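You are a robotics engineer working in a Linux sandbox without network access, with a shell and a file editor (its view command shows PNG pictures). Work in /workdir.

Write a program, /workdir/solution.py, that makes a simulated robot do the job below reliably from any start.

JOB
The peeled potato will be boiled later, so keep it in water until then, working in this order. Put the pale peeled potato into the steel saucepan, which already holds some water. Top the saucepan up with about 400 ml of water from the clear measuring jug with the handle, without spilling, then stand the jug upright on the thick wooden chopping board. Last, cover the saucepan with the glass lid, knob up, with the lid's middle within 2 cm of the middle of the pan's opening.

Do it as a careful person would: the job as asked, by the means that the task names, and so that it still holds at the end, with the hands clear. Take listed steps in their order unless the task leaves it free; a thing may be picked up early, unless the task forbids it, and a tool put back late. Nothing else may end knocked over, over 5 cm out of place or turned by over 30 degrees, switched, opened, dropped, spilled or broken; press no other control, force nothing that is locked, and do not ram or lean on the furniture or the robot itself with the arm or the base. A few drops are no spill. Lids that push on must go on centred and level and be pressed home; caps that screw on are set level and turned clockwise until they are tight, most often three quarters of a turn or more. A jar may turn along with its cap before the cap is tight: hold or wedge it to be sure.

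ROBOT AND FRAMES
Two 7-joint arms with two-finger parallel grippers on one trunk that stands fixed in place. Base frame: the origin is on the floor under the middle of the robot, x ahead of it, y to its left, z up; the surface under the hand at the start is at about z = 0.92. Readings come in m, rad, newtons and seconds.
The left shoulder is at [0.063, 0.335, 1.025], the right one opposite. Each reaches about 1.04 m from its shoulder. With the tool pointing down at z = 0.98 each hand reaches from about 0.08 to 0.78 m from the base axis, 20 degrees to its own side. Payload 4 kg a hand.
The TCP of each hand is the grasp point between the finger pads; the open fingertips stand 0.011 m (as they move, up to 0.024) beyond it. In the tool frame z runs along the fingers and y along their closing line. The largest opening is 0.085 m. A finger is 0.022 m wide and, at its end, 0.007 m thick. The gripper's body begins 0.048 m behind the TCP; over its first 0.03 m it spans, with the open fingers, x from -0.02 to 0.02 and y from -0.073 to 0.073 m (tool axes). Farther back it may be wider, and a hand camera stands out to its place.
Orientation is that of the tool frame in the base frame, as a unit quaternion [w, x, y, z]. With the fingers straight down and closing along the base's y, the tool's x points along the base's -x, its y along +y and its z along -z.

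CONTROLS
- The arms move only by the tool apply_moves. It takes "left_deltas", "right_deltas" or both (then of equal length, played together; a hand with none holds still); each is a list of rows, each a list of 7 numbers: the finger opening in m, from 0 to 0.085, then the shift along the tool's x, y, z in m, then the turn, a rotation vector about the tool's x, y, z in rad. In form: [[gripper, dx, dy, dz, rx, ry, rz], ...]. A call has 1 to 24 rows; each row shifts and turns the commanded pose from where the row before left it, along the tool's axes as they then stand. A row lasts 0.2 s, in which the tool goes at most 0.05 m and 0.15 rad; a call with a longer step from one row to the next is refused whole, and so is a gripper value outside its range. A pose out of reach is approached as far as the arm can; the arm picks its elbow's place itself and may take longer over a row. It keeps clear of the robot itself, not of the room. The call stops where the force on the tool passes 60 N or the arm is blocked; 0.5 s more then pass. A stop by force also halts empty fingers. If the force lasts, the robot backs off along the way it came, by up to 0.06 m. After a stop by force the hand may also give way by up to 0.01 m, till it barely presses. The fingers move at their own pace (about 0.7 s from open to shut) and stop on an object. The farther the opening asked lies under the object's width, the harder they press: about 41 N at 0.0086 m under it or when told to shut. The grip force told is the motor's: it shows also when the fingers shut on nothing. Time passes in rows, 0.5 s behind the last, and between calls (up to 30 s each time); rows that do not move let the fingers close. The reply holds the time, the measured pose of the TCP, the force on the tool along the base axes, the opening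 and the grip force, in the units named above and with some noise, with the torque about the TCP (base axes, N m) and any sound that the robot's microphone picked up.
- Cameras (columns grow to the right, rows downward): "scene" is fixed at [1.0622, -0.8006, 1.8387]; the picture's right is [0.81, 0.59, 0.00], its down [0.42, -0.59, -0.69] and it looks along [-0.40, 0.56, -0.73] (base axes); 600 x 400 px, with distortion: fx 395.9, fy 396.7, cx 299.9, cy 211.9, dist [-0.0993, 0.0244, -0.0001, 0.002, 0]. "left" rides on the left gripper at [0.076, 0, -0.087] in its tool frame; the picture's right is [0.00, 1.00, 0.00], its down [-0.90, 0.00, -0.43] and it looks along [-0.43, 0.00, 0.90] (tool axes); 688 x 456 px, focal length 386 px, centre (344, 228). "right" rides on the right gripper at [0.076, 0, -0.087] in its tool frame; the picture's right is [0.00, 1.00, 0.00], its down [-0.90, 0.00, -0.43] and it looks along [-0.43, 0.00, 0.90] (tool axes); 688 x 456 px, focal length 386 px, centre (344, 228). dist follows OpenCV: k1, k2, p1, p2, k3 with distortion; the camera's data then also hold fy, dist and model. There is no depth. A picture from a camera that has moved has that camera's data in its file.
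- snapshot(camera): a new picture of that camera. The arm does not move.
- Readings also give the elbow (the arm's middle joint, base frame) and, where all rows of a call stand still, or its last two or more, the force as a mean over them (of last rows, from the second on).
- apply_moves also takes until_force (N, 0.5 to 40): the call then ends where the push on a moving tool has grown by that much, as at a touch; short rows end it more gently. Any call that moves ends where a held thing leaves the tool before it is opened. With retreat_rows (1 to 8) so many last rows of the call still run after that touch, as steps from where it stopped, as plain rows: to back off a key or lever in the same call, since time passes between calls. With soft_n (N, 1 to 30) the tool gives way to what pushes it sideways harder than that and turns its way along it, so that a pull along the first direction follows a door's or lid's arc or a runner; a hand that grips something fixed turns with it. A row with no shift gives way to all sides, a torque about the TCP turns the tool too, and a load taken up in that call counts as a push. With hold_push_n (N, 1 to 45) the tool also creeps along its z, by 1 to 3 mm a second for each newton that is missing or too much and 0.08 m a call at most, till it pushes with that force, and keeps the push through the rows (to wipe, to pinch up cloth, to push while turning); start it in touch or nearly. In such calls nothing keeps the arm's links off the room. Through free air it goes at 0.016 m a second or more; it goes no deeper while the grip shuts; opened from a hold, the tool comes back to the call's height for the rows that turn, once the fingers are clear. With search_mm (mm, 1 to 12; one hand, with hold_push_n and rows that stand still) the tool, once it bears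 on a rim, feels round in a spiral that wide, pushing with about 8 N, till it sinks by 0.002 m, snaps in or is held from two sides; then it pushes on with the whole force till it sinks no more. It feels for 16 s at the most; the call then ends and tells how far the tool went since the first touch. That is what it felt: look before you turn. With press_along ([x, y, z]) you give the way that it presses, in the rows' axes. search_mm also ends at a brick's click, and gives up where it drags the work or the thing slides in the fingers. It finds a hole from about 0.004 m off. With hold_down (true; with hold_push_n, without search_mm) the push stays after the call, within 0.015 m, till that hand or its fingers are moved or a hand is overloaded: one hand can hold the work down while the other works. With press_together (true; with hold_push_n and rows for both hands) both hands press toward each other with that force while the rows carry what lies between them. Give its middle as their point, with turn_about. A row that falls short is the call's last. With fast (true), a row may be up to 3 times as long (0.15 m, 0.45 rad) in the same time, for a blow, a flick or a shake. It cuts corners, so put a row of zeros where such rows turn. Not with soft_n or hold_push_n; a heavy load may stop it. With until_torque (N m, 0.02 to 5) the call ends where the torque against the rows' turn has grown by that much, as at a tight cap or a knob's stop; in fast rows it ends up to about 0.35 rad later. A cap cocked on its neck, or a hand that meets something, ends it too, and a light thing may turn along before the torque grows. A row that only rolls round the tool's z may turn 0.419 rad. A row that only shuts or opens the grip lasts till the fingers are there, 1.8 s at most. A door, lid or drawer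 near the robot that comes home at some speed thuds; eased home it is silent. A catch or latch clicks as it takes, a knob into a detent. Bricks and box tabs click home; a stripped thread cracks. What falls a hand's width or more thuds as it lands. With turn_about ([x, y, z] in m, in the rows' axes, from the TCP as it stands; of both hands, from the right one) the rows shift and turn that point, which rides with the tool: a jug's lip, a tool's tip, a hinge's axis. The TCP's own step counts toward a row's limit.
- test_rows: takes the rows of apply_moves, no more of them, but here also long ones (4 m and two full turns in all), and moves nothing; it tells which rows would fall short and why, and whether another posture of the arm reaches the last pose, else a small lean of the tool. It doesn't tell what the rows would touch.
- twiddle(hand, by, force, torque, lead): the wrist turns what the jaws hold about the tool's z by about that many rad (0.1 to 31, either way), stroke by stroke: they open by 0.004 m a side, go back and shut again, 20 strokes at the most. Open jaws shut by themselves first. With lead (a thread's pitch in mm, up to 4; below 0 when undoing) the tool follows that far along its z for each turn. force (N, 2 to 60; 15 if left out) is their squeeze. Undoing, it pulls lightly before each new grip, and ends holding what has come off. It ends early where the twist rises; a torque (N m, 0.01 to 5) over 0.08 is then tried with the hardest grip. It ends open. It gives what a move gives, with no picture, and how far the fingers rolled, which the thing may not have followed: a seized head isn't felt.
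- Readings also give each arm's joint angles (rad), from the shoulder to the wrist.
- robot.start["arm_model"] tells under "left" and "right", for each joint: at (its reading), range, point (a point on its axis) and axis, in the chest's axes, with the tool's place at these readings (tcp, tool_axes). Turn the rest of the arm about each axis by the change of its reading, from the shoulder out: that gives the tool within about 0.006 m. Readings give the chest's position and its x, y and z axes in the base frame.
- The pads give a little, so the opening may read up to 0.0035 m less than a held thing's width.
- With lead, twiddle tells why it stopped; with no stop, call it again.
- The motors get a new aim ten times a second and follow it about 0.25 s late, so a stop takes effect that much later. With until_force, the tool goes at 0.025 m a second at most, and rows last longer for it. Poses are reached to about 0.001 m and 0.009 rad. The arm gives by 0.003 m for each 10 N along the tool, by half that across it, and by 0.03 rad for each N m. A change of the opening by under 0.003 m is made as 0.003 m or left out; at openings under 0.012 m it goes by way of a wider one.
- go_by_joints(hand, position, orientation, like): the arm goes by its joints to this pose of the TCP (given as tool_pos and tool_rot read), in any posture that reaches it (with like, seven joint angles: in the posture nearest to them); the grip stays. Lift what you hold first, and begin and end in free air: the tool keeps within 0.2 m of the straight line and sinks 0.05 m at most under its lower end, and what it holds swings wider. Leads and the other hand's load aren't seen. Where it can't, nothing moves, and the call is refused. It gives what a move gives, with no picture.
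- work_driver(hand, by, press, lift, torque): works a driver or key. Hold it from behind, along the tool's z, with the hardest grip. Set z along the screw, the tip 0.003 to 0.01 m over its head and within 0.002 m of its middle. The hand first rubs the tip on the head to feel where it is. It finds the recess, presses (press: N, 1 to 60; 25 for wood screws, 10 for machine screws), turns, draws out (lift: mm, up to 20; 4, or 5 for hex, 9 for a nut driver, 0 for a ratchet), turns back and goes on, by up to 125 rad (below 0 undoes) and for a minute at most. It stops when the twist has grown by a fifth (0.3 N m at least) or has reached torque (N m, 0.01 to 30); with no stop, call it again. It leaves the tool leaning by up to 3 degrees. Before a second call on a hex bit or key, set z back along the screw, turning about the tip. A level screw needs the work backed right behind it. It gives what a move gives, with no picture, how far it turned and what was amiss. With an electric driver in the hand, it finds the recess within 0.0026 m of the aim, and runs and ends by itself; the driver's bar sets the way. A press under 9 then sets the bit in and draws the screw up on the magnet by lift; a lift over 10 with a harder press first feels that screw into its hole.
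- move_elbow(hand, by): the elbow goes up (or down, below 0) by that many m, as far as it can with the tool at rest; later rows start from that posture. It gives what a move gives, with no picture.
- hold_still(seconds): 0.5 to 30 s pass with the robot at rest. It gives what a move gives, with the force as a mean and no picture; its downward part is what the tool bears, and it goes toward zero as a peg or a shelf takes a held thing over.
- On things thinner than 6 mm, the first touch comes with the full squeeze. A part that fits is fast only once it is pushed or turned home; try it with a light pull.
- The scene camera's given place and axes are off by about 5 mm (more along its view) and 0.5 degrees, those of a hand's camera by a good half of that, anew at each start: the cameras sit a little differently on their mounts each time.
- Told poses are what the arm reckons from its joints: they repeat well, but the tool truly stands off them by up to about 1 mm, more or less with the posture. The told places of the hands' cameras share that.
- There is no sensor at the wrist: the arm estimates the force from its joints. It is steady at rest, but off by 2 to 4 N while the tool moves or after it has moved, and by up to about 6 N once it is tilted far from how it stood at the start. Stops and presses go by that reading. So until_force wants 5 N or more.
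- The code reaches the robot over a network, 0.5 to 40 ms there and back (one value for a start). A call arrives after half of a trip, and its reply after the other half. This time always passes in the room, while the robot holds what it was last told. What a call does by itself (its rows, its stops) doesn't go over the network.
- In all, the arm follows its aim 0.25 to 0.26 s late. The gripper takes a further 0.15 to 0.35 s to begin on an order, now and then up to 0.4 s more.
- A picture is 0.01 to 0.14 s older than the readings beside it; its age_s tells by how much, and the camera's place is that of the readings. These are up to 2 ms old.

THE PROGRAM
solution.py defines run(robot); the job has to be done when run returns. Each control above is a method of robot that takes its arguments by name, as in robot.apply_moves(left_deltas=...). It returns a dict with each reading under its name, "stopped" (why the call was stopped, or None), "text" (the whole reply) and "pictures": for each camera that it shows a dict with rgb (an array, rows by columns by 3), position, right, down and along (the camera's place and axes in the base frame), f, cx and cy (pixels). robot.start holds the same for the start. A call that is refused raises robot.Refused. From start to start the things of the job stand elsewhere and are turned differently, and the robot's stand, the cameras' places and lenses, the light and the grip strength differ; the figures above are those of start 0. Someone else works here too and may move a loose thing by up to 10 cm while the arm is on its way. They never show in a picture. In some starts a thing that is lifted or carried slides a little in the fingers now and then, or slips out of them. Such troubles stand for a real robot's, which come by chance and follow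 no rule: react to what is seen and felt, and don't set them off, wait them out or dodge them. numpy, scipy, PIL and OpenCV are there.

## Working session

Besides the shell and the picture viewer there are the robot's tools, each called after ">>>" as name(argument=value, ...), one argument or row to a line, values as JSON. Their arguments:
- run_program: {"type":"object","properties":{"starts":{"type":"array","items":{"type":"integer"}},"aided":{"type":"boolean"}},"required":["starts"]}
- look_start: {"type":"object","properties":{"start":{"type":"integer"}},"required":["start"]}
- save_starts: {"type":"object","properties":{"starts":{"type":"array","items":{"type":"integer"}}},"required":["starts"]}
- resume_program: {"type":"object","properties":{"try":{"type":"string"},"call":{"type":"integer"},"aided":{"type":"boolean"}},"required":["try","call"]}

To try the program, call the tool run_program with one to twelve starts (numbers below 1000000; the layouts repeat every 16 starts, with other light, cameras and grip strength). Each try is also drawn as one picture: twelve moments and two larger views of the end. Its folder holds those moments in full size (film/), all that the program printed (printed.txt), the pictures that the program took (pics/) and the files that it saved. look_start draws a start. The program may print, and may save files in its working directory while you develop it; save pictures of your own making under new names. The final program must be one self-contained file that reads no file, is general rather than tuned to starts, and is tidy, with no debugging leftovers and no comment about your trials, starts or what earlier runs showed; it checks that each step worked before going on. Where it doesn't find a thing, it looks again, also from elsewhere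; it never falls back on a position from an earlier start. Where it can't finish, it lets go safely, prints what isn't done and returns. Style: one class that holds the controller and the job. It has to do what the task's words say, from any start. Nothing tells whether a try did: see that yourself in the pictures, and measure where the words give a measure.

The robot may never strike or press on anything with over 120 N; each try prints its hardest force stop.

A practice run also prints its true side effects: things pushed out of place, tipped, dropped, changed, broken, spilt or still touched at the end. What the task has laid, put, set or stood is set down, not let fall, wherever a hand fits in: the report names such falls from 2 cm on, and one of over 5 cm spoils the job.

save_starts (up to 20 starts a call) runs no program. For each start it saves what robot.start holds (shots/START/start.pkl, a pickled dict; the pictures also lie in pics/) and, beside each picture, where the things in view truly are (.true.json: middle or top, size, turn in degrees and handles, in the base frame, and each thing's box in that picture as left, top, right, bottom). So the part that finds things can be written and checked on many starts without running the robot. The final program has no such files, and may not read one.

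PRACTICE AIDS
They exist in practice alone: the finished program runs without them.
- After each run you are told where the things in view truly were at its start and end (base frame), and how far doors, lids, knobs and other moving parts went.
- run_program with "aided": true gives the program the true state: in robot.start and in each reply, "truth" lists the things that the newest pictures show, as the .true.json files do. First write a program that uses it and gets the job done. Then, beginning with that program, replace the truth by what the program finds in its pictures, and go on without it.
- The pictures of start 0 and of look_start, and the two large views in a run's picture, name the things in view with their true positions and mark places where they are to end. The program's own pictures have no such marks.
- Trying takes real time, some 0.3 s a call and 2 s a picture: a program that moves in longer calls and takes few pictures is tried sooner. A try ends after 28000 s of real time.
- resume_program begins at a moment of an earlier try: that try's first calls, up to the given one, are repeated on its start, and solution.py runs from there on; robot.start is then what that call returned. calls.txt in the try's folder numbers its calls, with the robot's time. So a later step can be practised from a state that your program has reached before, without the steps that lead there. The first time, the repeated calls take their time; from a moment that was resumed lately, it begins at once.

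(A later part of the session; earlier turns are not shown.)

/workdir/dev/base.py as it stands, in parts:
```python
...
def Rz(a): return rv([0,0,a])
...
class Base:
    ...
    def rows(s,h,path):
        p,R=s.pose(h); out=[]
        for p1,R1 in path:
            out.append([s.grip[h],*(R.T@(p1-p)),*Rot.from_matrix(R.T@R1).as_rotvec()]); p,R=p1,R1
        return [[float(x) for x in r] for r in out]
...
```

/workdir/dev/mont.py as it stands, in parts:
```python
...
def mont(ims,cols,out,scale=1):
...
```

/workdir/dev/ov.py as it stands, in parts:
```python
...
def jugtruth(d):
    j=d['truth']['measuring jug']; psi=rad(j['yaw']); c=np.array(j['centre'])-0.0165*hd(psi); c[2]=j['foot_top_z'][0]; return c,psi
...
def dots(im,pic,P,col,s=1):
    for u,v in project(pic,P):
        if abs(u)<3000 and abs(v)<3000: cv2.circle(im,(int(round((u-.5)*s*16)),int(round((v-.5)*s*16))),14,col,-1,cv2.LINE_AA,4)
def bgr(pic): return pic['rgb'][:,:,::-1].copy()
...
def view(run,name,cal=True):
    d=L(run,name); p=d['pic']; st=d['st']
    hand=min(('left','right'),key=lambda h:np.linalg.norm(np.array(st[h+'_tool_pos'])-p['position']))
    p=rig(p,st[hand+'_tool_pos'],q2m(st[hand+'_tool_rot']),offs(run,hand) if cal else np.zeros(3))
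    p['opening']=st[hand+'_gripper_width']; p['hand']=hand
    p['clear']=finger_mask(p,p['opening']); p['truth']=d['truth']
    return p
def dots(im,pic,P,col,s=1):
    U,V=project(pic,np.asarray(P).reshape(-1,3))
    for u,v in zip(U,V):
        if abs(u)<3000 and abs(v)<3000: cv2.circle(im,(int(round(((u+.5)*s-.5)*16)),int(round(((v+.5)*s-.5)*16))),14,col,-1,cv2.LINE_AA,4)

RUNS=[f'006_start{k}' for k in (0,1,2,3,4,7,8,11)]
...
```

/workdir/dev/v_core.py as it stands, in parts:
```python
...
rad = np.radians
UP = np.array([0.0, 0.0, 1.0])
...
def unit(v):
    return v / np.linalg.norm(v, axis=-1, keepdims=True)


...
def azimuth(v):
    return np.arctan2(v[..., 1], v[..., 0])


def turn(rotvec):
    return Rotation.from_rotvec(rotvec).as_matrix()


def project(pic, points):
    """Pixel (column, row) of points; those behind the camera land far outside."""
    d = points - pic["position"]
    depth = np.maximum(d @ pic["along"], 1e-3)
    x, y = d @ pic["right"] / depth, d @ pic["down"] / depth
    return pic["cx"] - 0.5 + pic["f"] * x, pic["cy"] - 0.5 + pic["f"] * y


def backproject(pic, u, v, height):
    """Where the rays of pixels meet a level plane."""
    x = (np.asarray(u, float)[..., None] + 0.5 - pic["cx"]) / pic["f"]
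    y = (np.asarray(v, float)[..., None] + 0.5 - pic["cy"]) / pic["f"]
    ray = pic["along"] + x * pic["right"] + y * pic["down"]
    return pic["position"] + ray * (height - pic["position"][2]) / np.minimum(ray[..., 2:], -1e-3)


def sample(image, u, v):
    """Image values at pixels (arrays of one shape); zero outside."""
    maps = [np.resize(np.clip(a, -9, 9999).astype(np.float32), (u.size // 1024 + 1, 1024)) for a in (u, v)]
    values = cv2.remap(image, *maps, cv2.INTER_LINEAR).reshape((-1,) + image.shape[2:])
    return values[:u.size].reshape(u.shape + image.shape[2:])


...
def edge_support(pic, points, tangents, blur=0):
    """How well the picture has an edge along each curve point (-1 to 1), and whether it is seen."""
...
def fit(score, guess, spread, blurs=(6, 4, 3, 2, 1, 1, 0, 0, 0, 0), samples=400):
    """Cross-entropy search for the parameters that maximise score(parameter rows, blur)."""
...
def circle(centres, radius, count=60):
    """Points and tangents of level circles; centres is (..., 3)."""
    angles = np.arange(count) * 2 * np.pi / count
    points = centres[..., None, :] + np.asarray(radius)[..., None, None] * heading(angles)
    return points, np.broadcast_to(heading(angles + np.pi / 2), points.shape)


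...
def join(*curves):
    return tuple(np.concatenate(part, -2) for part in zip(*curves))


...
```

View /tmp/v/a.png

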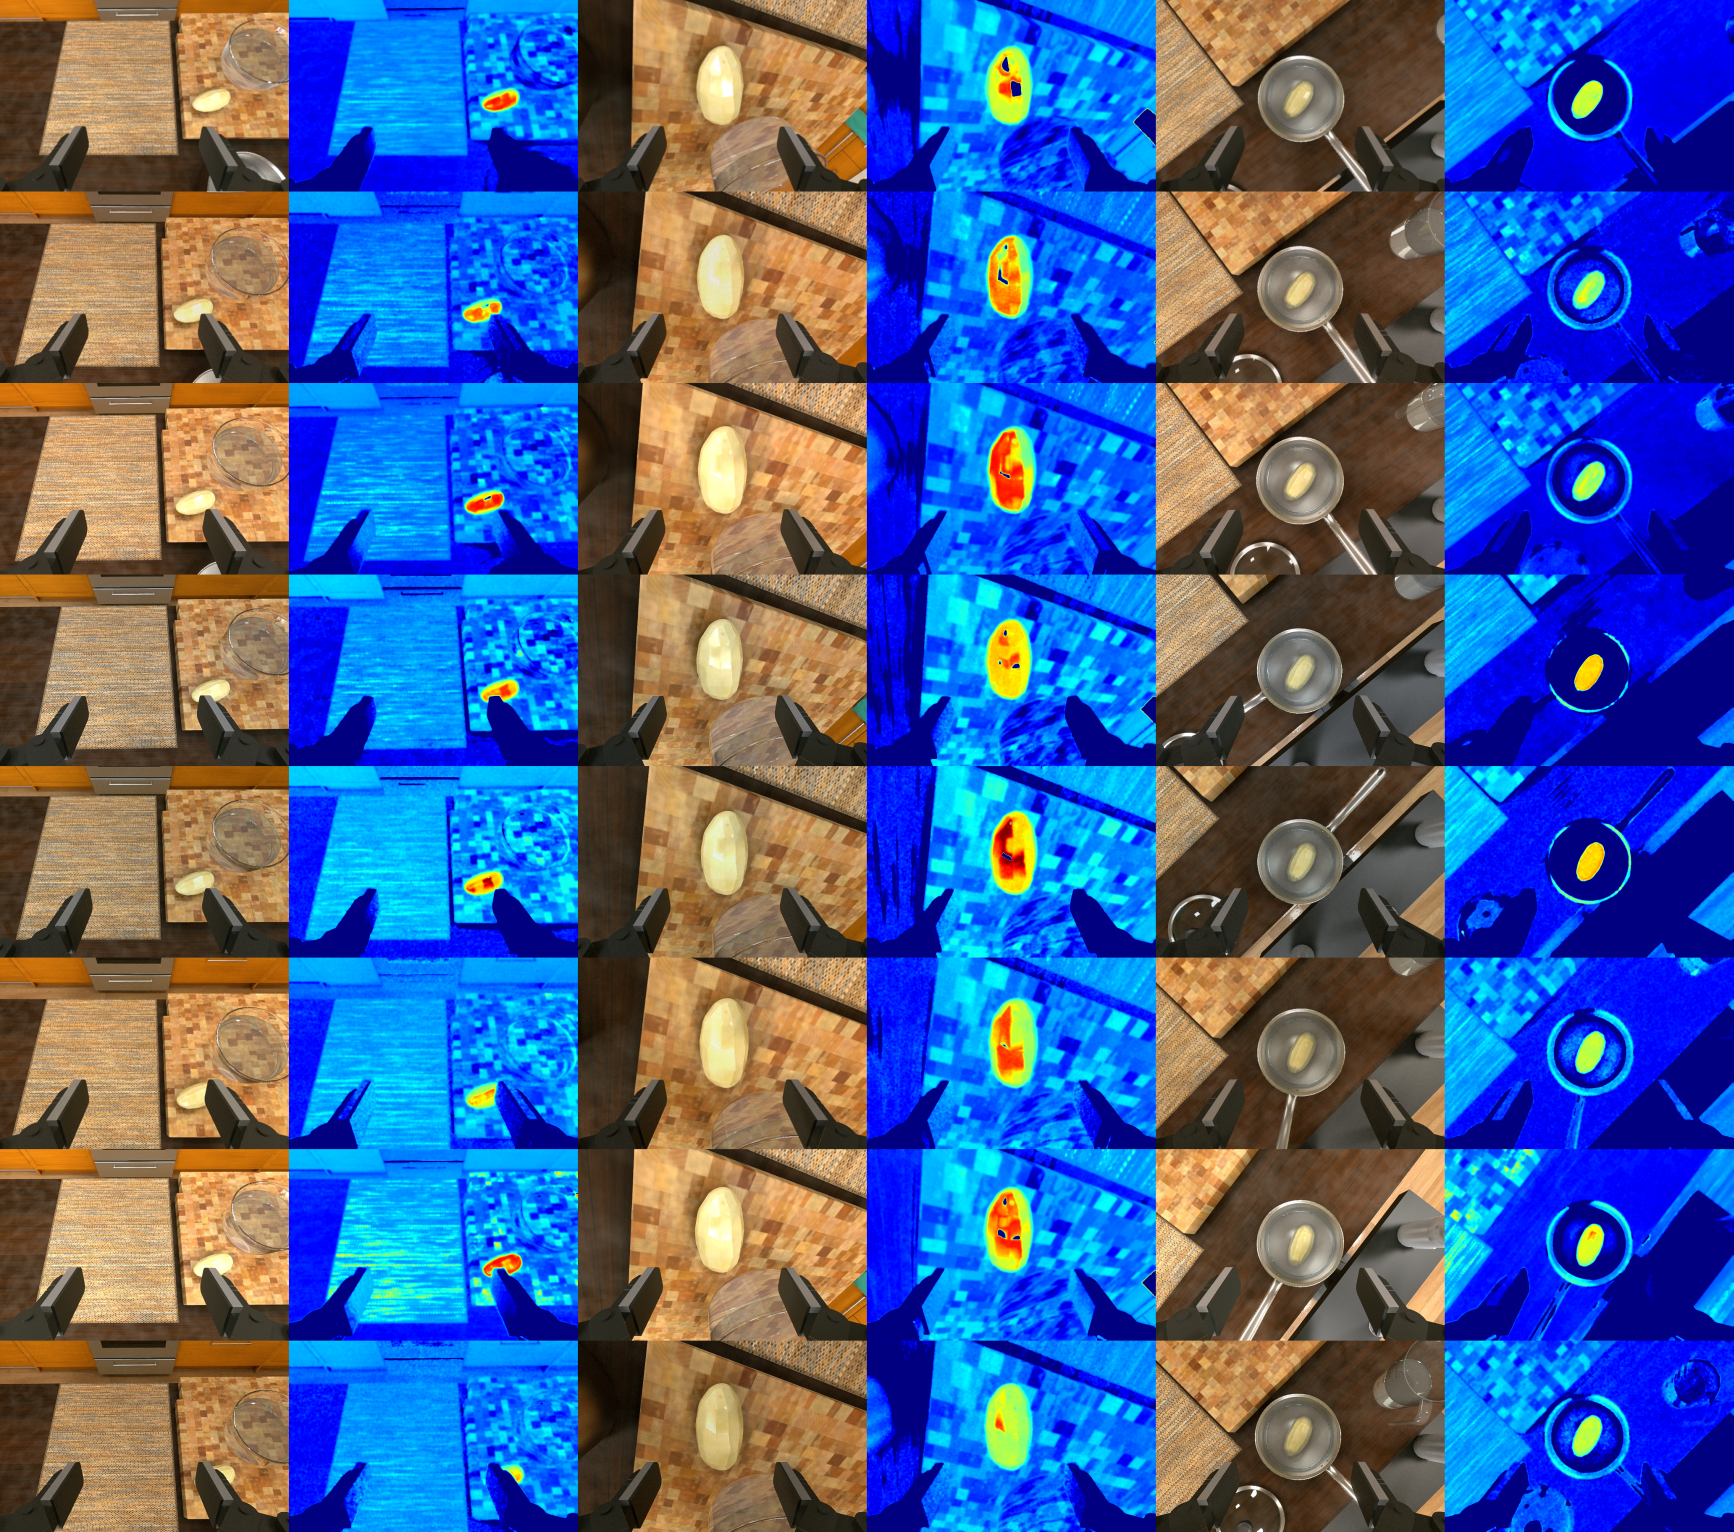

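```bash
cd /workdir; cat >> dev/v_find.py <<'E'


def redness(pic):
    """Thin red strokes, such as the jug's scale, as a picture of 0 to 1."""
    red, green, blue = np.moveaxis(cv2.GaussianBlur(pic["rgb"].astype(np.float32), (0, 0), 0.8), 2, 0)
    excess = (red - green - 1.2 * np.abs(green - blue)) / (red + 30)
    return np.clip(cv2.morphologyEx(excess, cv2.MORPH_TOPHAT, np.ones((9, 9))) / 0.25, 0, 1) * (excess > 0.03)


def scale_marks(pic, foot):
    """The red marks on the near wall of a standing jug, as points in the tool's axes."""
    v, u = np.nonzero(redness(pic) > 0.45)
    rays = unit(backproject(pic, u, v, 0.0) - pic["position"])
    points = pic["position"] + rays[:, None] * np.arange(0.03, 0.25, 0.00025)[:, None]
    height = points[..., 2] - foot[2]
    inside = np.linalg.norm((points - foot)[..., :2], axis=-1) < 0.0495 + 0.072 * height
    first = np.argmax(inside, 1)
    index = np.arange(len(rays))
    keep = inside.any(1) & (height[index, first] > 0.03) & (height[index, first] < 0.137)
    return (points[index, first][keep] - pic["tcp"]) @ pic["axes"]


def slip(rows):
    """Turns and shifts (tool axes) of a pinched thing for rows of (x shift, z shift, roll, yaw)."""
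    turns = turn(np.stack([0 * rows[:, 0], rows[:, 2], rows[:, 3]], 1))
    return turns, np.stack([rows[:, 0], 0 * rows[:, 0], rows[:, 1]], 1)


def track_marks(pic, marks, last):
    """How the marks have moved in the hand, as a row for slip(), and how well they are seen."""
    red = redness(pic)
    blurred = {blur: cv2.GaussianBlur(red, (0, 0), blur + 0.5) for blur in (0, 1, 2, 3)}
    marks = marks[::len(marks) // 200 + 1]

    def score(rows, blur):
        turns, shifts = slip(rows)
        points = marks @ turns.transpose(0, 2, 1) + shifts[:, None]
        return sample(blurred[blur], *project(pic, pic["tcp"] + points @ pic["axes"].T)).mean(1)

    fits = np.array([fit(score, last + [0, slide, 0, 0], [0.002, 0.003, 0.05, 0.03], (3, 2, 2, 1, 1, 0, 0), 300)
                     for slide in np.arange(0, 0.036, 0.007)])
    scores = score(fits, 0)
    return fits[np.argmax(scores)], scores
E
cat > /tmp/v/t1.py <<'E'
import sys; sys.path.insert(0,'/workdir/dev')
from ov import *
from v_find import *
import time
ims=[]
for run in RUNS:
    p=view(run,'jug_shut'); c,psi=jugtruth(p); M=scale_marks(p,c); c0=p['axes'].T@(np.array(p['truth']['measuring jug']['centre'])-p['tcp']); up0=p['axes'].T@UP
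    for n in ['jug_shut','jug_lift','jug_over','jug_70','jug_back','jug_board','jug_set']:
        q=view(run,n); t=time.time(); x,sc=track_marks(q,M,np.zeros(4)); Rm,sh=slip(x[None]); T=q['truth']['measuring jug']
        print(run[4:],n,len(M),np.round(x[:2]*1000,1),np.round(np.degrees(x[2:]),1),np.round(sc,2),'err',np.round(1000*(Rm[0]@c0+sh[0]-q['axes'].T@(np.array(T['centre'])-q['tcp']))),'tilt',round(np.degrees(np.arccos((q['axes']@Rm[0]@up0)[2])),1),T['tilt'],round(time.time()-t,2))
        if n in('jug_shut','jug_70','jug_board') and run in RUNS[::2]:
            im=bgr(q); r=cv2.cvtColor(np.uint8(redness(q)*255),cv2.COLOR_GRAY2BGR); dots(im,q,q['tcp']+((M@Rm[0].T+sh)@q['axes'].T)[::7],(0,255,0)); ims.append(np.hstack([im[60:330,320:600],r[60:330,320:600]]))
mont(ims,3,'/tmp/v/a.png')
E
python3 /tmp/v/t1.py
```

```text
start0 jug_shut 1780 [-0.   0.1] [-0.  0.] [0.8  0.8  0.79 0.51 0.52 0.52] err [-0. -0.  0.] tilt 0.0 0 0.11
start0 jug_lift 1780 [3.3 4. ] [-0.   3.4] [0.73 0.73 0.73 0.73 0.54 0.54] err [0. 1. 0.] tilt 0.7 1 0.11
start0 jug_over 1780 [3.2 4.4] [0.1 3.4] [0.77 0.77 0.77 0.09 0.66 0.66] err [-0.  0.  2.] tilt 0.9 1 0.11
start0 jug_70 1780 [ 4.3 36.6] [4.7 6.2] [0.63 0.62 0.62 0.52 0.64 0.64] err [ 1. -0. 33.] tilt 66.3 67 0.1
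start0 jug_back 1780 [5.5 4.2] [2.8 6.9] [0.74 0.74 0.73 0.71 0.71 0.71] err [-0. -0. -0.] tilt 3.5 4 0.1
start0 jug_board 1780 [5.5 3.6] [2.6 6.7] [0.57 0.49 0.56 0.53 0.38 0.38] err [-1. -0. -0.] tilt 3.6 4 0.1
start0 jug_set 1780 [9.1 4. ] [0.4 9.5] [0.44 0.47 0.44 0.44 0.29 0.29] err [-0.  0. -2.] tilt 1.0 2 0.11
start1 jug_shut 1878 [-0.   0.1] [0. 0.] [0.78 0.78 0.77 0.51 0.51 0.51] err [-0. -0.  0.] tilt 0.0 0 0.1
start1 jug_lift 1878 [ 0.4 -0.5] [ 0.1 -0.1] [0.74 0.74 0.74 0.63 0.44 0.44] err [ 1.  0. -0.] tilt 0.2 1 0.1
start1 jug_over 1878 [2.3 3. ] [0.1 2.4] [0.68 0.68 0.68 0.68 0.55 0.55] err [1. 1. 1.] tilt 0.9 0 0.09
start1 jug_70 1878 [2.5 2.8] [-0.1  2.5] [0.56 0.56 0.56 0.56 0.49 0.49] err [0. 0. 0.] tilt 70.2 70 0.09
start1 jug_back 1878 [2.4 3.1] [0.1 2.7] [0.74 0.74 0.74 0.37 0.65 0.65] err [-0. -0.  0.] tilt 0.3 1 0.1
start1 jug_board 1878 [2.2 3.6] [-0.1  2.8] [0.48 0.48 0.48 0.48 0.28 0.28] err [-0. -0.  0.] tilt 0.4 1 0.1
start1 jug_set 1878 [2. 4.] [-0.2  3. ] [0.4  0.4  0.4  0.4  0.22 0.22] err [-1.  0.  2.] tilt 0.4 0 0.09
start2 jug_shut 1660 [-0.   0.1] [0. 0.] [0.72 0.72 0.71 0.54 0.54 0.54] err [-0. -0.  0.] tilt 0.0 0 0.1
start2 jug_lift 1660 [1.1 2.7] [0.4 0.9] [0.61 0.61 0.61 0.43 0.42 0.42] err [-0.  1.  1.] tilt 0.6 1 0.11
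start2 jug_over 1660 [1.2 2.2] [0.4 0.8] [0.77 0.77 0.77 0.15 0.61 0.61] err [ 0. -0.  0.] tilt 1.1 1 0.11
start2 jug_70 1660 [1.  3.1] [0.4 1. ] [0.61 0.61 0.61 0.1  0.47 0.47] err [ 1. -0.  2.] tilt 69.4 70 0.11
start2 jug_back 1660 [1.3 2.6] [0.4 1.2] [0.81 0.81 0.81 0.68 0.68 0.68] err [ 0. -0.  0.] tilt 0.7 1 0.12
start2 jug_board 1660 [0.8 3.3] [0.5 1. ] [0.49 0.49 0.49 0.38 0.29 0.29] err [-0. -0.  1.] tilt 1.1 1 0.12
start2 jug_set 1660 [1.1 2.6] [0.4 1. ] [0.43 0.43 0.43 0.4  0.23 0.23] err [ 0. -0.  1.] tilt 0.6 0 0.12
start3 jug_shut 1336 [ 0.3 -0.3] [-0.4  0.3] [0.67 0.67 0.67 0.04 0.47 0.47] err [-0. -0. -0.] tilt 0.4 0 0.12
start3 jug_lift 1336 [ 1.1 37.1] [0.8 1.8] [0.06 0.07 0.07 0.07 0.08 0.08] err [ -2. 122. -67.] tilt 1.3 0 0.12
start3 jug_over 1336 [-9.  46.7] [-14.2  -4.3] [0.04 0.04 0.03 0.03 0.05 0.05] err [142. 230. -64.] tilt 14.4 0 0.12
start3 jug_70 1336 [-9.1  7.7] [-6.4  1.2] [0.01 0.01 0.01 0.01 0.01 0.01] err [ -46.   33. -300.] tilt 74.1 0 0.1
start3 jug_back 1336 [-13.7  36.6] [-16.2  -6. ] [0.04 0.05 0.06 0.06 0.06 0.06] err [135. 232. -73.] tilt 16.4 0 0.1
start3 jug_board 1336 [-5.6 42.4] [ -6.7 -21.2] [0.01 0.01 0.01 0.01 0.02 0.01] err [ 49. 184. -45.] tilt 8.2 0 0.1
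start3 jug_set 1336 [-6.7 30.8] [-12.3 -14.4] [0.01 0.01 0.01 0.01 0.01 0.01] err [ 37. 181.  12.] tilt 13.3 0 0.1
start4 jug_shut 1830 [-0.   0.1] [0. 0.] [0.77 0.77 0.76 0.54 0.54 0.54] err [-0. -0.  0.] tilt 0.0 0 0.1
start4 jug_lift 1830 [-0.3  8.5] [ 0.8 -0.2] [0.67 0.67 0.67 0.67 0.49 0.42] err [-0. -1.  1.] tilt 1.4 1 0.1
start4 jug_over 1830 [-0.1  8.1] [ 0.8 -0.2] [0.75 0.75 0.75 0.75 0.49 0.47] err [ 0. -0.  0.] tilt 1.3 1 0.09
start4 jug_70 1830 [-0.  12.8] [3.7 1.1] [0.62 0.63 0.62 0.62 0.44 0.48] err [-1. -2.  2.] tilt 67.2 66 0.09
start4 jug_back 1830 [ 0.2 12.3] [3.9 1.3] [0.79 0.79 0.79 0.79 0.64 0.58] err [-0. -1.  2.] tilt 4.1 4 0.09
start4 jug_board 1830 [ 0.1 12.6] [3.9 1.3] [0.62 0.62 0.62 0.62 0.62 0.36] err [-1. -1.  2.] tilt 4.5 5 0.09
start4 jug_set 1830 [ 0.2 12.5] [3.7 1.4] [0.59 0.59 0.59 0.59 0.58 0.32] err [-1. -1.  2.] tilt 3.9 4 0.1
start7 jug_shut 1973 [-0.1  0.2] [0.1 0. ] [0.8  0.8  0.79 0.56 0.56 0.56] err [-0. -0.  0.] tilt 0.1 0 0.11
start7 jug_lift 1973 [0.1 0.2] [ 0.3 -0. ] [0.77 0.77 0.77 0.57 0.57 0.57] err [ 0.  0. -1.] tilt 0.7 1 0.11
start7 jug_over 1973 [ 6.2 14.3] [0.5 6.3] [0.57 0.71 0.71 0.71 0.71 0.11] err [-1.  0. -1.] tilt 1.0 1 0.1
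start7 jug_70 1973 [ 8.4 15. ] [3.5 8.9] [0.6  0.65 0.65 0.65 0.64 0.42] err [-1. -1. -1.] tilt 67.4 67 0.11
start7 jug_back 1973 [ 8.3 15.8] [3.7 9.4] [0.66 0.65 0.66 0.66 0.58 0.51] err [-1. -2. -0.] tilt 4.2 5 0.1
start7 jug_board 1973 [-2.8 33.2] [-18.5   7.3] [0.12 0.26 0.23 0.23 0.23 0.28] err [-27.  -0.   4.] tilt 17.7 1 0.11
start7 jug_set 1973 [-8.  24.4] [-22.5  -2.1] [0.13 0.19 0.22 0.21 0.28 0.36] err [-27.   2.  -5.] tilt 22.7 0 0.11
start8 jug_shut 1850 [-0.   0.2] [0. 0.] [0.76 0.76 0.76 0.51 0.52 0.52] err [-0. -0.  0.] tilt 0.0 0 0.1
start8 jug_lift 1850 [-0.4  0.8] [ 0.1 -0.3] [0.58 0.58 0.58 0.38 0.38 0.38] err [-1. -0.  1.] tilt 0.6 1 0.1
start8 jug_over 1850 [-0.4  1.8] [0.2 0.1] [0.73 0.73 0.73 0.59 0.59 0.59] err [-1.  0.  2.] tilt 0.5 1 0.1
start8 jug_70 1850 [-0.5  1.1] [ 0.2 -0.4] [0.69 0.69 0.69 0.58 0.58 0.58] err [-1.  1.  1.] tilt 70.0 70 0.1
start8 jug_back 1850 [-0.2  0.6] [ 0.2 -0.1] [0.83 0.83 0.83 0.67 0.67 0.67] err [-0.  1.  1.] tilt 0.3 0 0.11
start8 jug_board 1850 [-0.2  0.5] [ 0.1 -0.2] [0.52 0.52 0.52 0.3  0.3  0.3 ] err [-1.  1.  0.] tilt 0.5 1 0.1
start8 jug_set 1850 [-0.8  1.7] [-0.1  0. ] [0.44 0.44 0.44 0.2  0.21 0.21] err [-2.  0.  3.] tilt 0.3 0 0.1
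start11 jug_shut 1447 [-0.   0.2] [0. 0.] [0.7  0.7  0.7  0.48 0.48 0.48] err [-0. -0.  0.] tilt 0.0 0 0.1
start11 jug_lift 1447 [-0.2  7.6] [0.6 0. ] [0.63 0.63 0.63 0.63 0.49 0.38] err [-1. -0.  2.] tilt 1.3 1 0.11
start11 jug_over 1447 [-0.   7.6] [0.6 0.3] [0.8  0.8  0.8  0.8  0.16 0.63] err [0. 2. 2.] tilt 0.9 1 0.1
start11 jug_70 1447 [ 0.8 10.6] [2.9 1.8] [0.58 0.58 0.58 0.58 0.49 0.49] err [-0.  0.  2.] tilt 68.3 68 0.1
start11 jug_back 1447 [ 1.1 10.2] [2.9 2.2] [0.81 0.81 0.81 0.81 0.7  0.7 ] err [0. 1. 2.] tilt 3.1 3 0.09
start11 jug_board 1447 [ 0.5 11.5] [3.1 2. ] [0.5  0.5  0.5  0.5  0.41 0.28] err [-0.  1.  3.] tilt 4.1 4 0.09
start11 jug_set 1447 [ 0.  13.1] [3.1 2.5] [0.44 0.44 0.44 0.44 0.44 0.2 ] err [-0. -0.  4.] tilt 3.1 3 0.09
```

View /tmp/v/a.png

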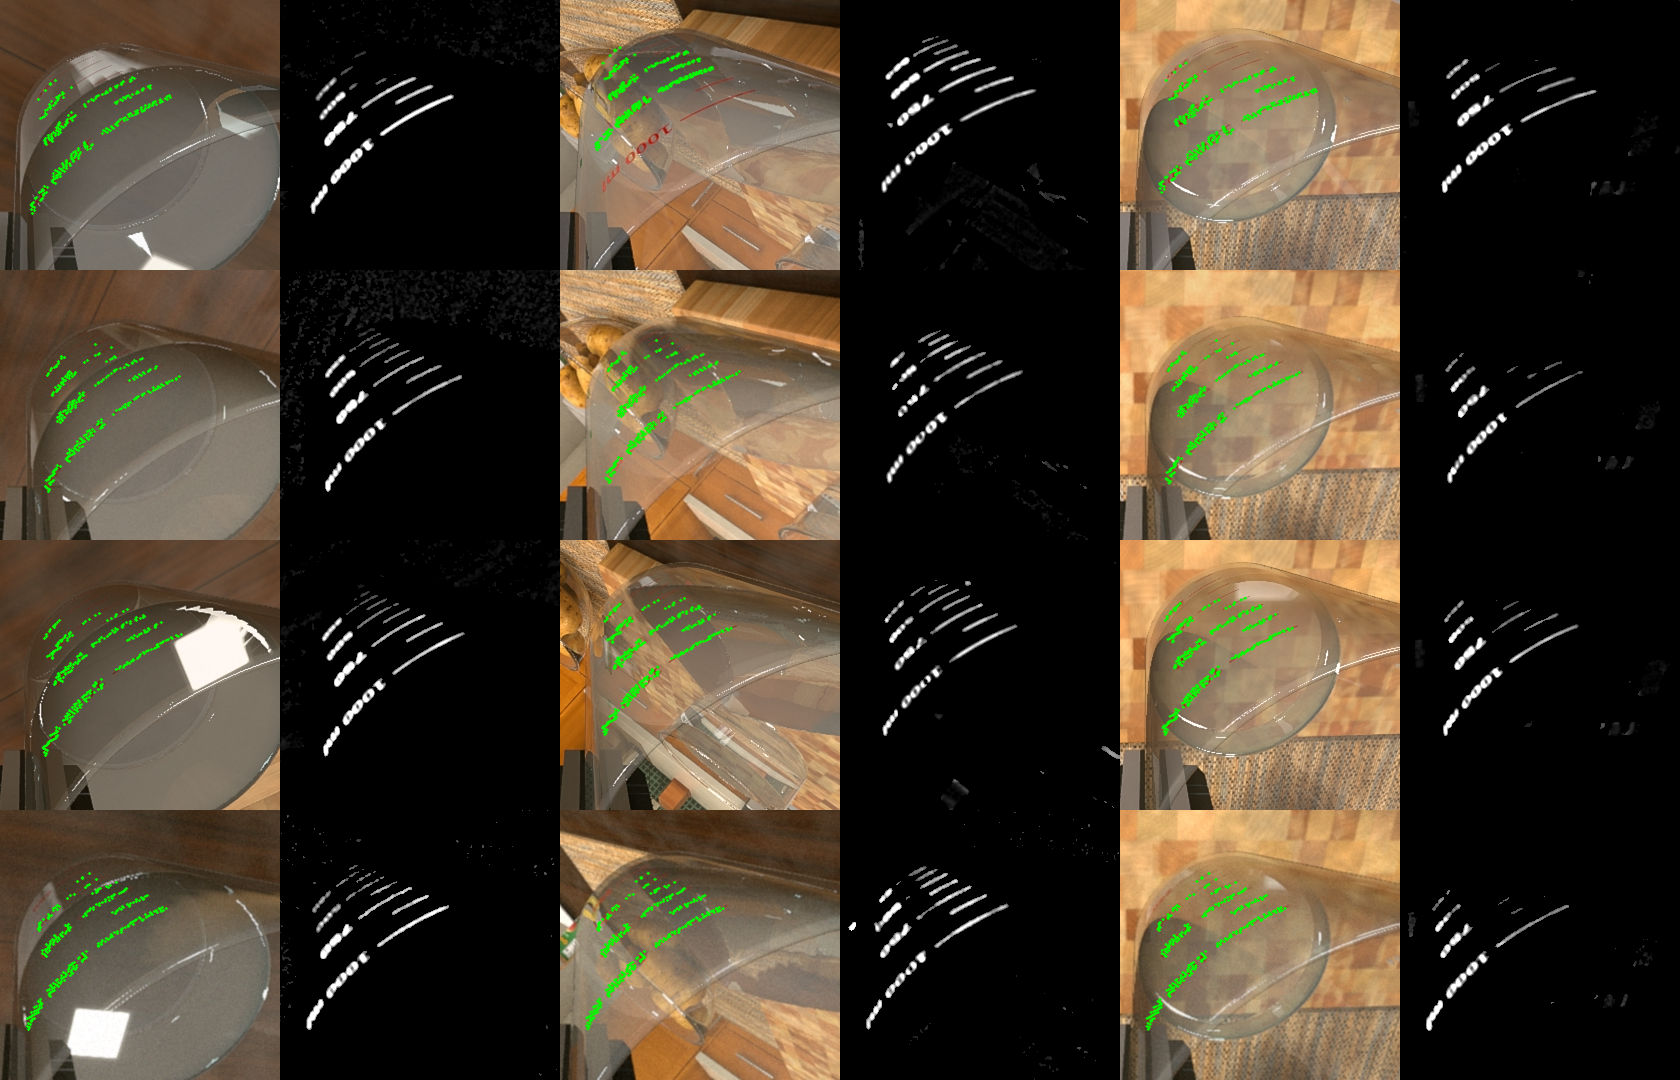

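```bash
cd /workdir; python3 - <<'E'
s=open('dev/v_find.py').read()
s=s[:s.index('def scale_marks')]
s+='''def scale_marks(pic, foot, axes):
    """The red marks on the near wall of the jug, as points in the jug's own axes."""
    v, u = np.nonzero(redness(pic) > 0.45)
    rays = unit(backproject(pic, u, v, 0.0) - pic["position"])
    points = (pic["position"] - foot + rays[:, None] * np.arange(0.03, 0.25, 0.00025)[:, None]) @ axes
    inside = np.linalg.norm(points[..., :2], axis=-1) < 0.0495 + 0.072 * points[..., 2]
    points = points[np.arange(len(rays)), np.argmax(inside, 1)][inside.any(1)]
    return points[(points[:, 2] > 0.03) & (points[:, 2] < 0.137)]


def slipped(grip, rows):
    """Poses of a pinched jug in the tool's axes after rows of (slide, spin, roll, shift)."""
    foot, axes = grip
    roll = turn(rows[:, 2:3] * [0, 1, 0])
    return roll @ foot + rows[:, :1] * UP + rows[:, 3:] * [1, 0, 0], roll @ axes @ turn(rows[:, 1:2] * UP)


def track_marks(pic, marks, grip):
    """How the jug has slipped in the pinch, as a row for slipped(), and how well its marks are seen."""
    red = redness(pic)
    blurred = {blur: cv2.GaussianBlur(red, (0, 0), blur + 0.5) for blur in (0, 1, 2, 3)}
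    marks = marks[::len(marks) // 200 + 1]

    def score(rows, blur):
        feet, axes = slipped(grip, np.vstack([np.zeros(4), rows]))
        points = pic["tcp"] + (marks @ axes.transpose(0, 2, 1) + feet[:, None]) @ pic["axes"].T
        depth = np.linalg.norm(points - pic["position"], axis=-1)
        return (sample(blurred[blur], *project(pic, points)) * (depth[0] / depth) ** 1.5).mean(1)[1:]

    grid = np.stack(np.meshgrid(np.arange(-0.003, 0.045, 0.003), rad(np.arange(-20, 21, 2.5)),
                                rad(np.arange(-9, 19, 3.0)), 0.0), -1).reshape(-1, 4)
    starts = grid[np.argsort(-score(grid, 3))[:24:4]]
    fits = np.array([fit(score, start, [0.002, 0.03, 0.03, 0.0005], (2, 1, 1, 0, 0), 200) for start in starts])
    scores = score(fits, 0)
    return fits[np.argmax(scores)], scores
'''
open('dev/v_find.py','w').write(s)
E
cat > /tmp/v/t1.py <<'E'
import sys; sys.path.insert(0,'/workdir/dev')
from ov import *
from v_find import *
import time
def prof(p,c,rf,hs,ax=UP):
    pts,tan=circle(c+hs[:,None]*ax,rf(hs),90); s,seen=edge_support(p,pts,tan); return s.sum(1)/np.maximum(seen.sum(1),30)
def peaks(hs,s,n=3):
    i=[k for k in range(1,len(s)-1) if s[k]>=s[k-1] and s[k]>s[k+1]]; i.sort(key=lambda k:-s[k]); return ' '.join(f'{hs[k]*1000:.1f}:{s[k]:.2f}' for k in i[:n])
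ims=[]; tex=[]
for run in RUNS:
    if run.endswith('t3'): continue
    p=view(run,'jug_shut'); c,psi=jugtruth(p); A=Rz(psi); M=scale_marks(p,c,A); grip=(p['axes'].T@(c-p['tcp']),p['axes'].T@A)
    t=np.zeros((300,400),np.uint8); t[np.int32((0.15-M[:,2])*2000),np.int32(np.clip((np.degrees(azimuth(M))+150)*3,0,399))]=255; tex.append(t)
    a=np.degrees(azimuth(M)); L_=M[(a<-105)&(a>-115)][:,2]
    h,e=np.histogram(L_,np.arange(0.03,0.14,0.001)); print('lines',[round(L_[abs(L_-e[k]-.0005)<0.003].mean()*1000,1) for k in range(1,len(h)-1) if h[k]>2 and h[k]>=h[max(k-3,0):k+4].max()])
    for n in ['jug_lift','jug_over','jug_70','jug_back','jug_board','jug_set']:
        q=view(run,n); t=time.time(); x,sc=track_marks(q,M,grip); f,ax=slipped(grip,x[None]); f=q['tcp']+q['axes']@f[0]; ax=q['axes']@ax[0]; T=q['truth']['measuring jug']
        ex=''
        if n in('jug_back','jug_over'):
            hs=np.arange(0,0.1,0.00025); ex=peaks(hs,prof(q,f,lambda h:0.0478+0.069*h,hs,ax[:,2]))
        if n=='jug_back': ims.append(cv2.resize(bgr(q)[60:330,320:600],None,fx=1.5,fy=1.5))
        print(run[4:],n,np.round(x[[0,3]]*1000,1),np.round(np.degrees(x[1:3]),1),np.round(sc.max(),2),'err',np.round(1000*(f+ax@[0.0165,0,0.0725]-np.array(T['centre']))),'tilt',round(np.degrees(np.arccos(ax[2,2])),1),T['tilt'],ex)
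mont(ims+tex[:1],4,'/tmp/v/a.png')
E
python3 /tmp/v/t1.py
```

```text
lines [np.float64(95.9), np.float64(109.4), np.float64(122.5)]
start0 jug_lift [3.1 0.3] [-3.1  0.2] 0.71 err [-1.  1.  1.] tilt 0.6 1 
start0 jug_over [3.2 0.2] [-3.1  0.2] 0.74 err [0. 1. 0.] tilt 0.8 1 73.0:0.39 77.5:0.27 26.2:0.21
start0 jug_70 [ 3.5 -0.7] [-6.5  3. ] 0.62 err [-1.  1.  1.] tilt 67.9 67 
start0 jug_back [ 4.3 -1.3] [-6.6  3.1] 0.72 err [ 0. -0.  1.] tilt 3.4 4 30.8:0.37 2.0:0.32 25.5:0.29
start0 jug_board [ 3.1 -0.8] [-6.4  2.9] 0.57 err [-0. -1.  1.] tilt 3.4 4 
start0 jug_set [ 5.  -0.5] [-9.1  1.2] 0.47 err [ 1. -0.  1.] tilt 1.1 2 
lines [np.float64(82.9), np.float64(96.2), np.float64(109.6), np.float64(122.5)]
start1 jug_lift [-1.4  0.8] [ 0.3 -0. ] 0.75 err [-1.  0.  1.] tilt 0.3 1 
start1 jug_over [0.8 0.9] [-1.8  0. ] 0.67 err [-1.  1.  2.] tilt 0.7 0 68.0:0.30 63.5:0.27 74.8:0.25
start1 jug_70 [1.2 0.8] [-2.  -0.2] 0.55 err [-1.  2.  0.] tilt 70.3 70 
start1 jug_back [0.5 0.9] [-1.9  0. ] 0.72 err [-1.  0.  3.] tilt 0.1 1 10.8:0.35 23.0:0.34 19.2:0.34
start1 jug_board [1.4 0.4] [-2.4 -0.1] 0.46 err [-0.  1.  2.] tilt 0.3 1 
start1 jug_set [ 2.3 -0.1] [-2.7 -0.2] 0.38 err [ 0. -0.  0.] tilt 0.5 0 
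lines [np.float64(67.1), np.float64(81.2), np.float64(95.0), np.float64(108.4), np.float64(121.5)]
start2 jug_lift [1.9 0.6] [-0.7  0.3] 0.6 err [-1. -0.  1.] tilt 0.5 1 
start2 jug_over [1.1 0.9] [-0.7  0.3] 0.77 err [-1.  0.  1.] tilt 1.0 1 71.5:0.30 4.0:0.28 25.5:0.25
start2 jug_70 [1.8 0.7] [-0.7  0.3] 0.6 err [-1. -0. -0.] tilt 69.6 70 
start2 jug_back [0.9 0.9] [-0.7  0.4] 0.79 err [-1.  0.  2.] tilt 0.6 1 10.2:0.35 25.0:0.32 22.0:0.30
start2 jug_board [2.4 0.3] [-0.8  0.6] 0.48 err [-0.  0. -0.] tilt 1.1 1 
start2 jug_set [1.6 0.6] [-0.9  0.3] 0.43 err [-0.  1.  1.] tilt 0.5 0 
lines [np.float64(82.2), np.float64(96.1), np.float64(109.4), np.float64(122.2)]
start4 jug_lift [7.  0.6] [0.4 0.6] 0.62 err [1. 0. 1.] tilt 1.2 1 
start4 jug_over [6.7 0.7] [0.4 0.7] 0.69 err [-1. -0.  2.] tilt 1.1 1 68.0:0.31 71.0:0.28 27.5:0.24
start4 jug_70 [11.3 -0.5] [-0.9  3.6] 0.55 err [-0. -1.  1.] tilt 67.4 66 
start4 jug_back [10.8 -0.4] [-1.   3.7] 0.71 err [ 0. -1.  0.] tilt 3.9 4 30.2:0.34 10.0:0.27 62.2:0.13
start4 jug_board [10.8 -0.3] [-1.   3.7] 0.55 err [-1. -1.  0.] tilt 4.3 5 
start4 jug_set [11.7 -0.9] [-1.3  3.7] 0.52 err [-1. -1. -1.] tilt 3.7 4 
lines [np.float64(81.9), np.float64(95.6), np.float64(95.8), np.float64(109.0), np.float64(122.0)]
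start7 jug_lift [-0.2  0.4] [0.1 0.2] 0.77 err [-0. -0.  1.] tilt 0.6 1 
start7 jug_over [14.2  0.1] [-6.   0.9] 0.61 err [1. 0. 1.] tilt 1.0 1 67.0:0.29 4.8:0.21 61.0:0.21
start7 jug_70 [16.  -0.3] [-8.4  4.1] 0.57 err [ 1. -0.  1.] tilt 67.7 67 
start7 jug_back [17.  -0.9] [-8.9  4.3] 0.58 err [ 1. -2. -1.] tilt 4.2 5 32.2:0.38 10.2:0.30 91.8:0.18
start7 jug_board [22.  -0.1] [-10.5   1.4] 0.21 err [ 1. -0. -0.] tilt 1.6 1 
start7 jug_set [16.6 -2.3] [ -4.  -21.2] 0.19 err [  0. -22.  12.] tilt 21.2 0 
lines [np.float64(64.0), np.float64(64.0), np.float64(79.1), np.float64(93.2), np.float64(106.9), np.float64(120.3)]
start8 jug_lift [-0.7  0.7] [ 0.5 -0.1] 0.58 err [-0.  0.  1.] tilt 0.6 1 
start8 jug_over [0.  0.3] [0.  0.1] 0.73 err [1. 0. 0.] tilt 0.5 1 65.0:0.41 68.5:0.24 74.8:0.19
start8 jug_70 [-0.3  0.6] [0.5 0.1] 0.69 err [ 0.  1. -0.] tilt 70.0 70 
start8 jug_back [-1.   0.6] [0.3 0.1] 0.83 err [-0.  1.  1.] tilt 0.4 0 22.8:0.24 15.0:0.19 9.0:0.18
start8 jug_board [0.2 0.1] [0.2 0.1] 0.51 err [ 1. -0.  0.] tilt 0.5 1 
start8 jug_set [0.  0.1] [ 0.1 -0.2] 0.44 err [ 1. -1. -0.] tilt 0.4 0 
lines [np.float64(80.0), np.float64(93.9), np.float64(107.6), np.float64(120.8)]
start11 jug_lift [6.8 0.1] [0.  0.6] 0.58 err [-0.  0. -0.] tilt 1.3 1 
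start11 jug_over [6.  0.3] [-0.   0.5] 0.75 err [0. 2. 1.] tilt 0.8 1 66.2:0.35 60.0:0.25 24.5:0.24
start11 jug_70 [ 9.5 -0.6] [-1.7  2.8] 0.53 err [ 0. -0. -0.] tilt 68.5 68 
start11 jug_back [ 8.8 -0.5] [-2.   2.9] 0.75 err [-0.  1.  1.] tilt 2.9 3 9.8:0.34 0.2:0.30 29.2:0.28
start11 jug_board [10.  -0.9] [-1.8  3. ] 0.45 err [ 1.  0. -0.] tilt 3.9 4 
start11 jug_set [11.  -1.5] [-2.1  2.9] 0.39 err [-0.  0. -2.] tilt 2.8 3 
```

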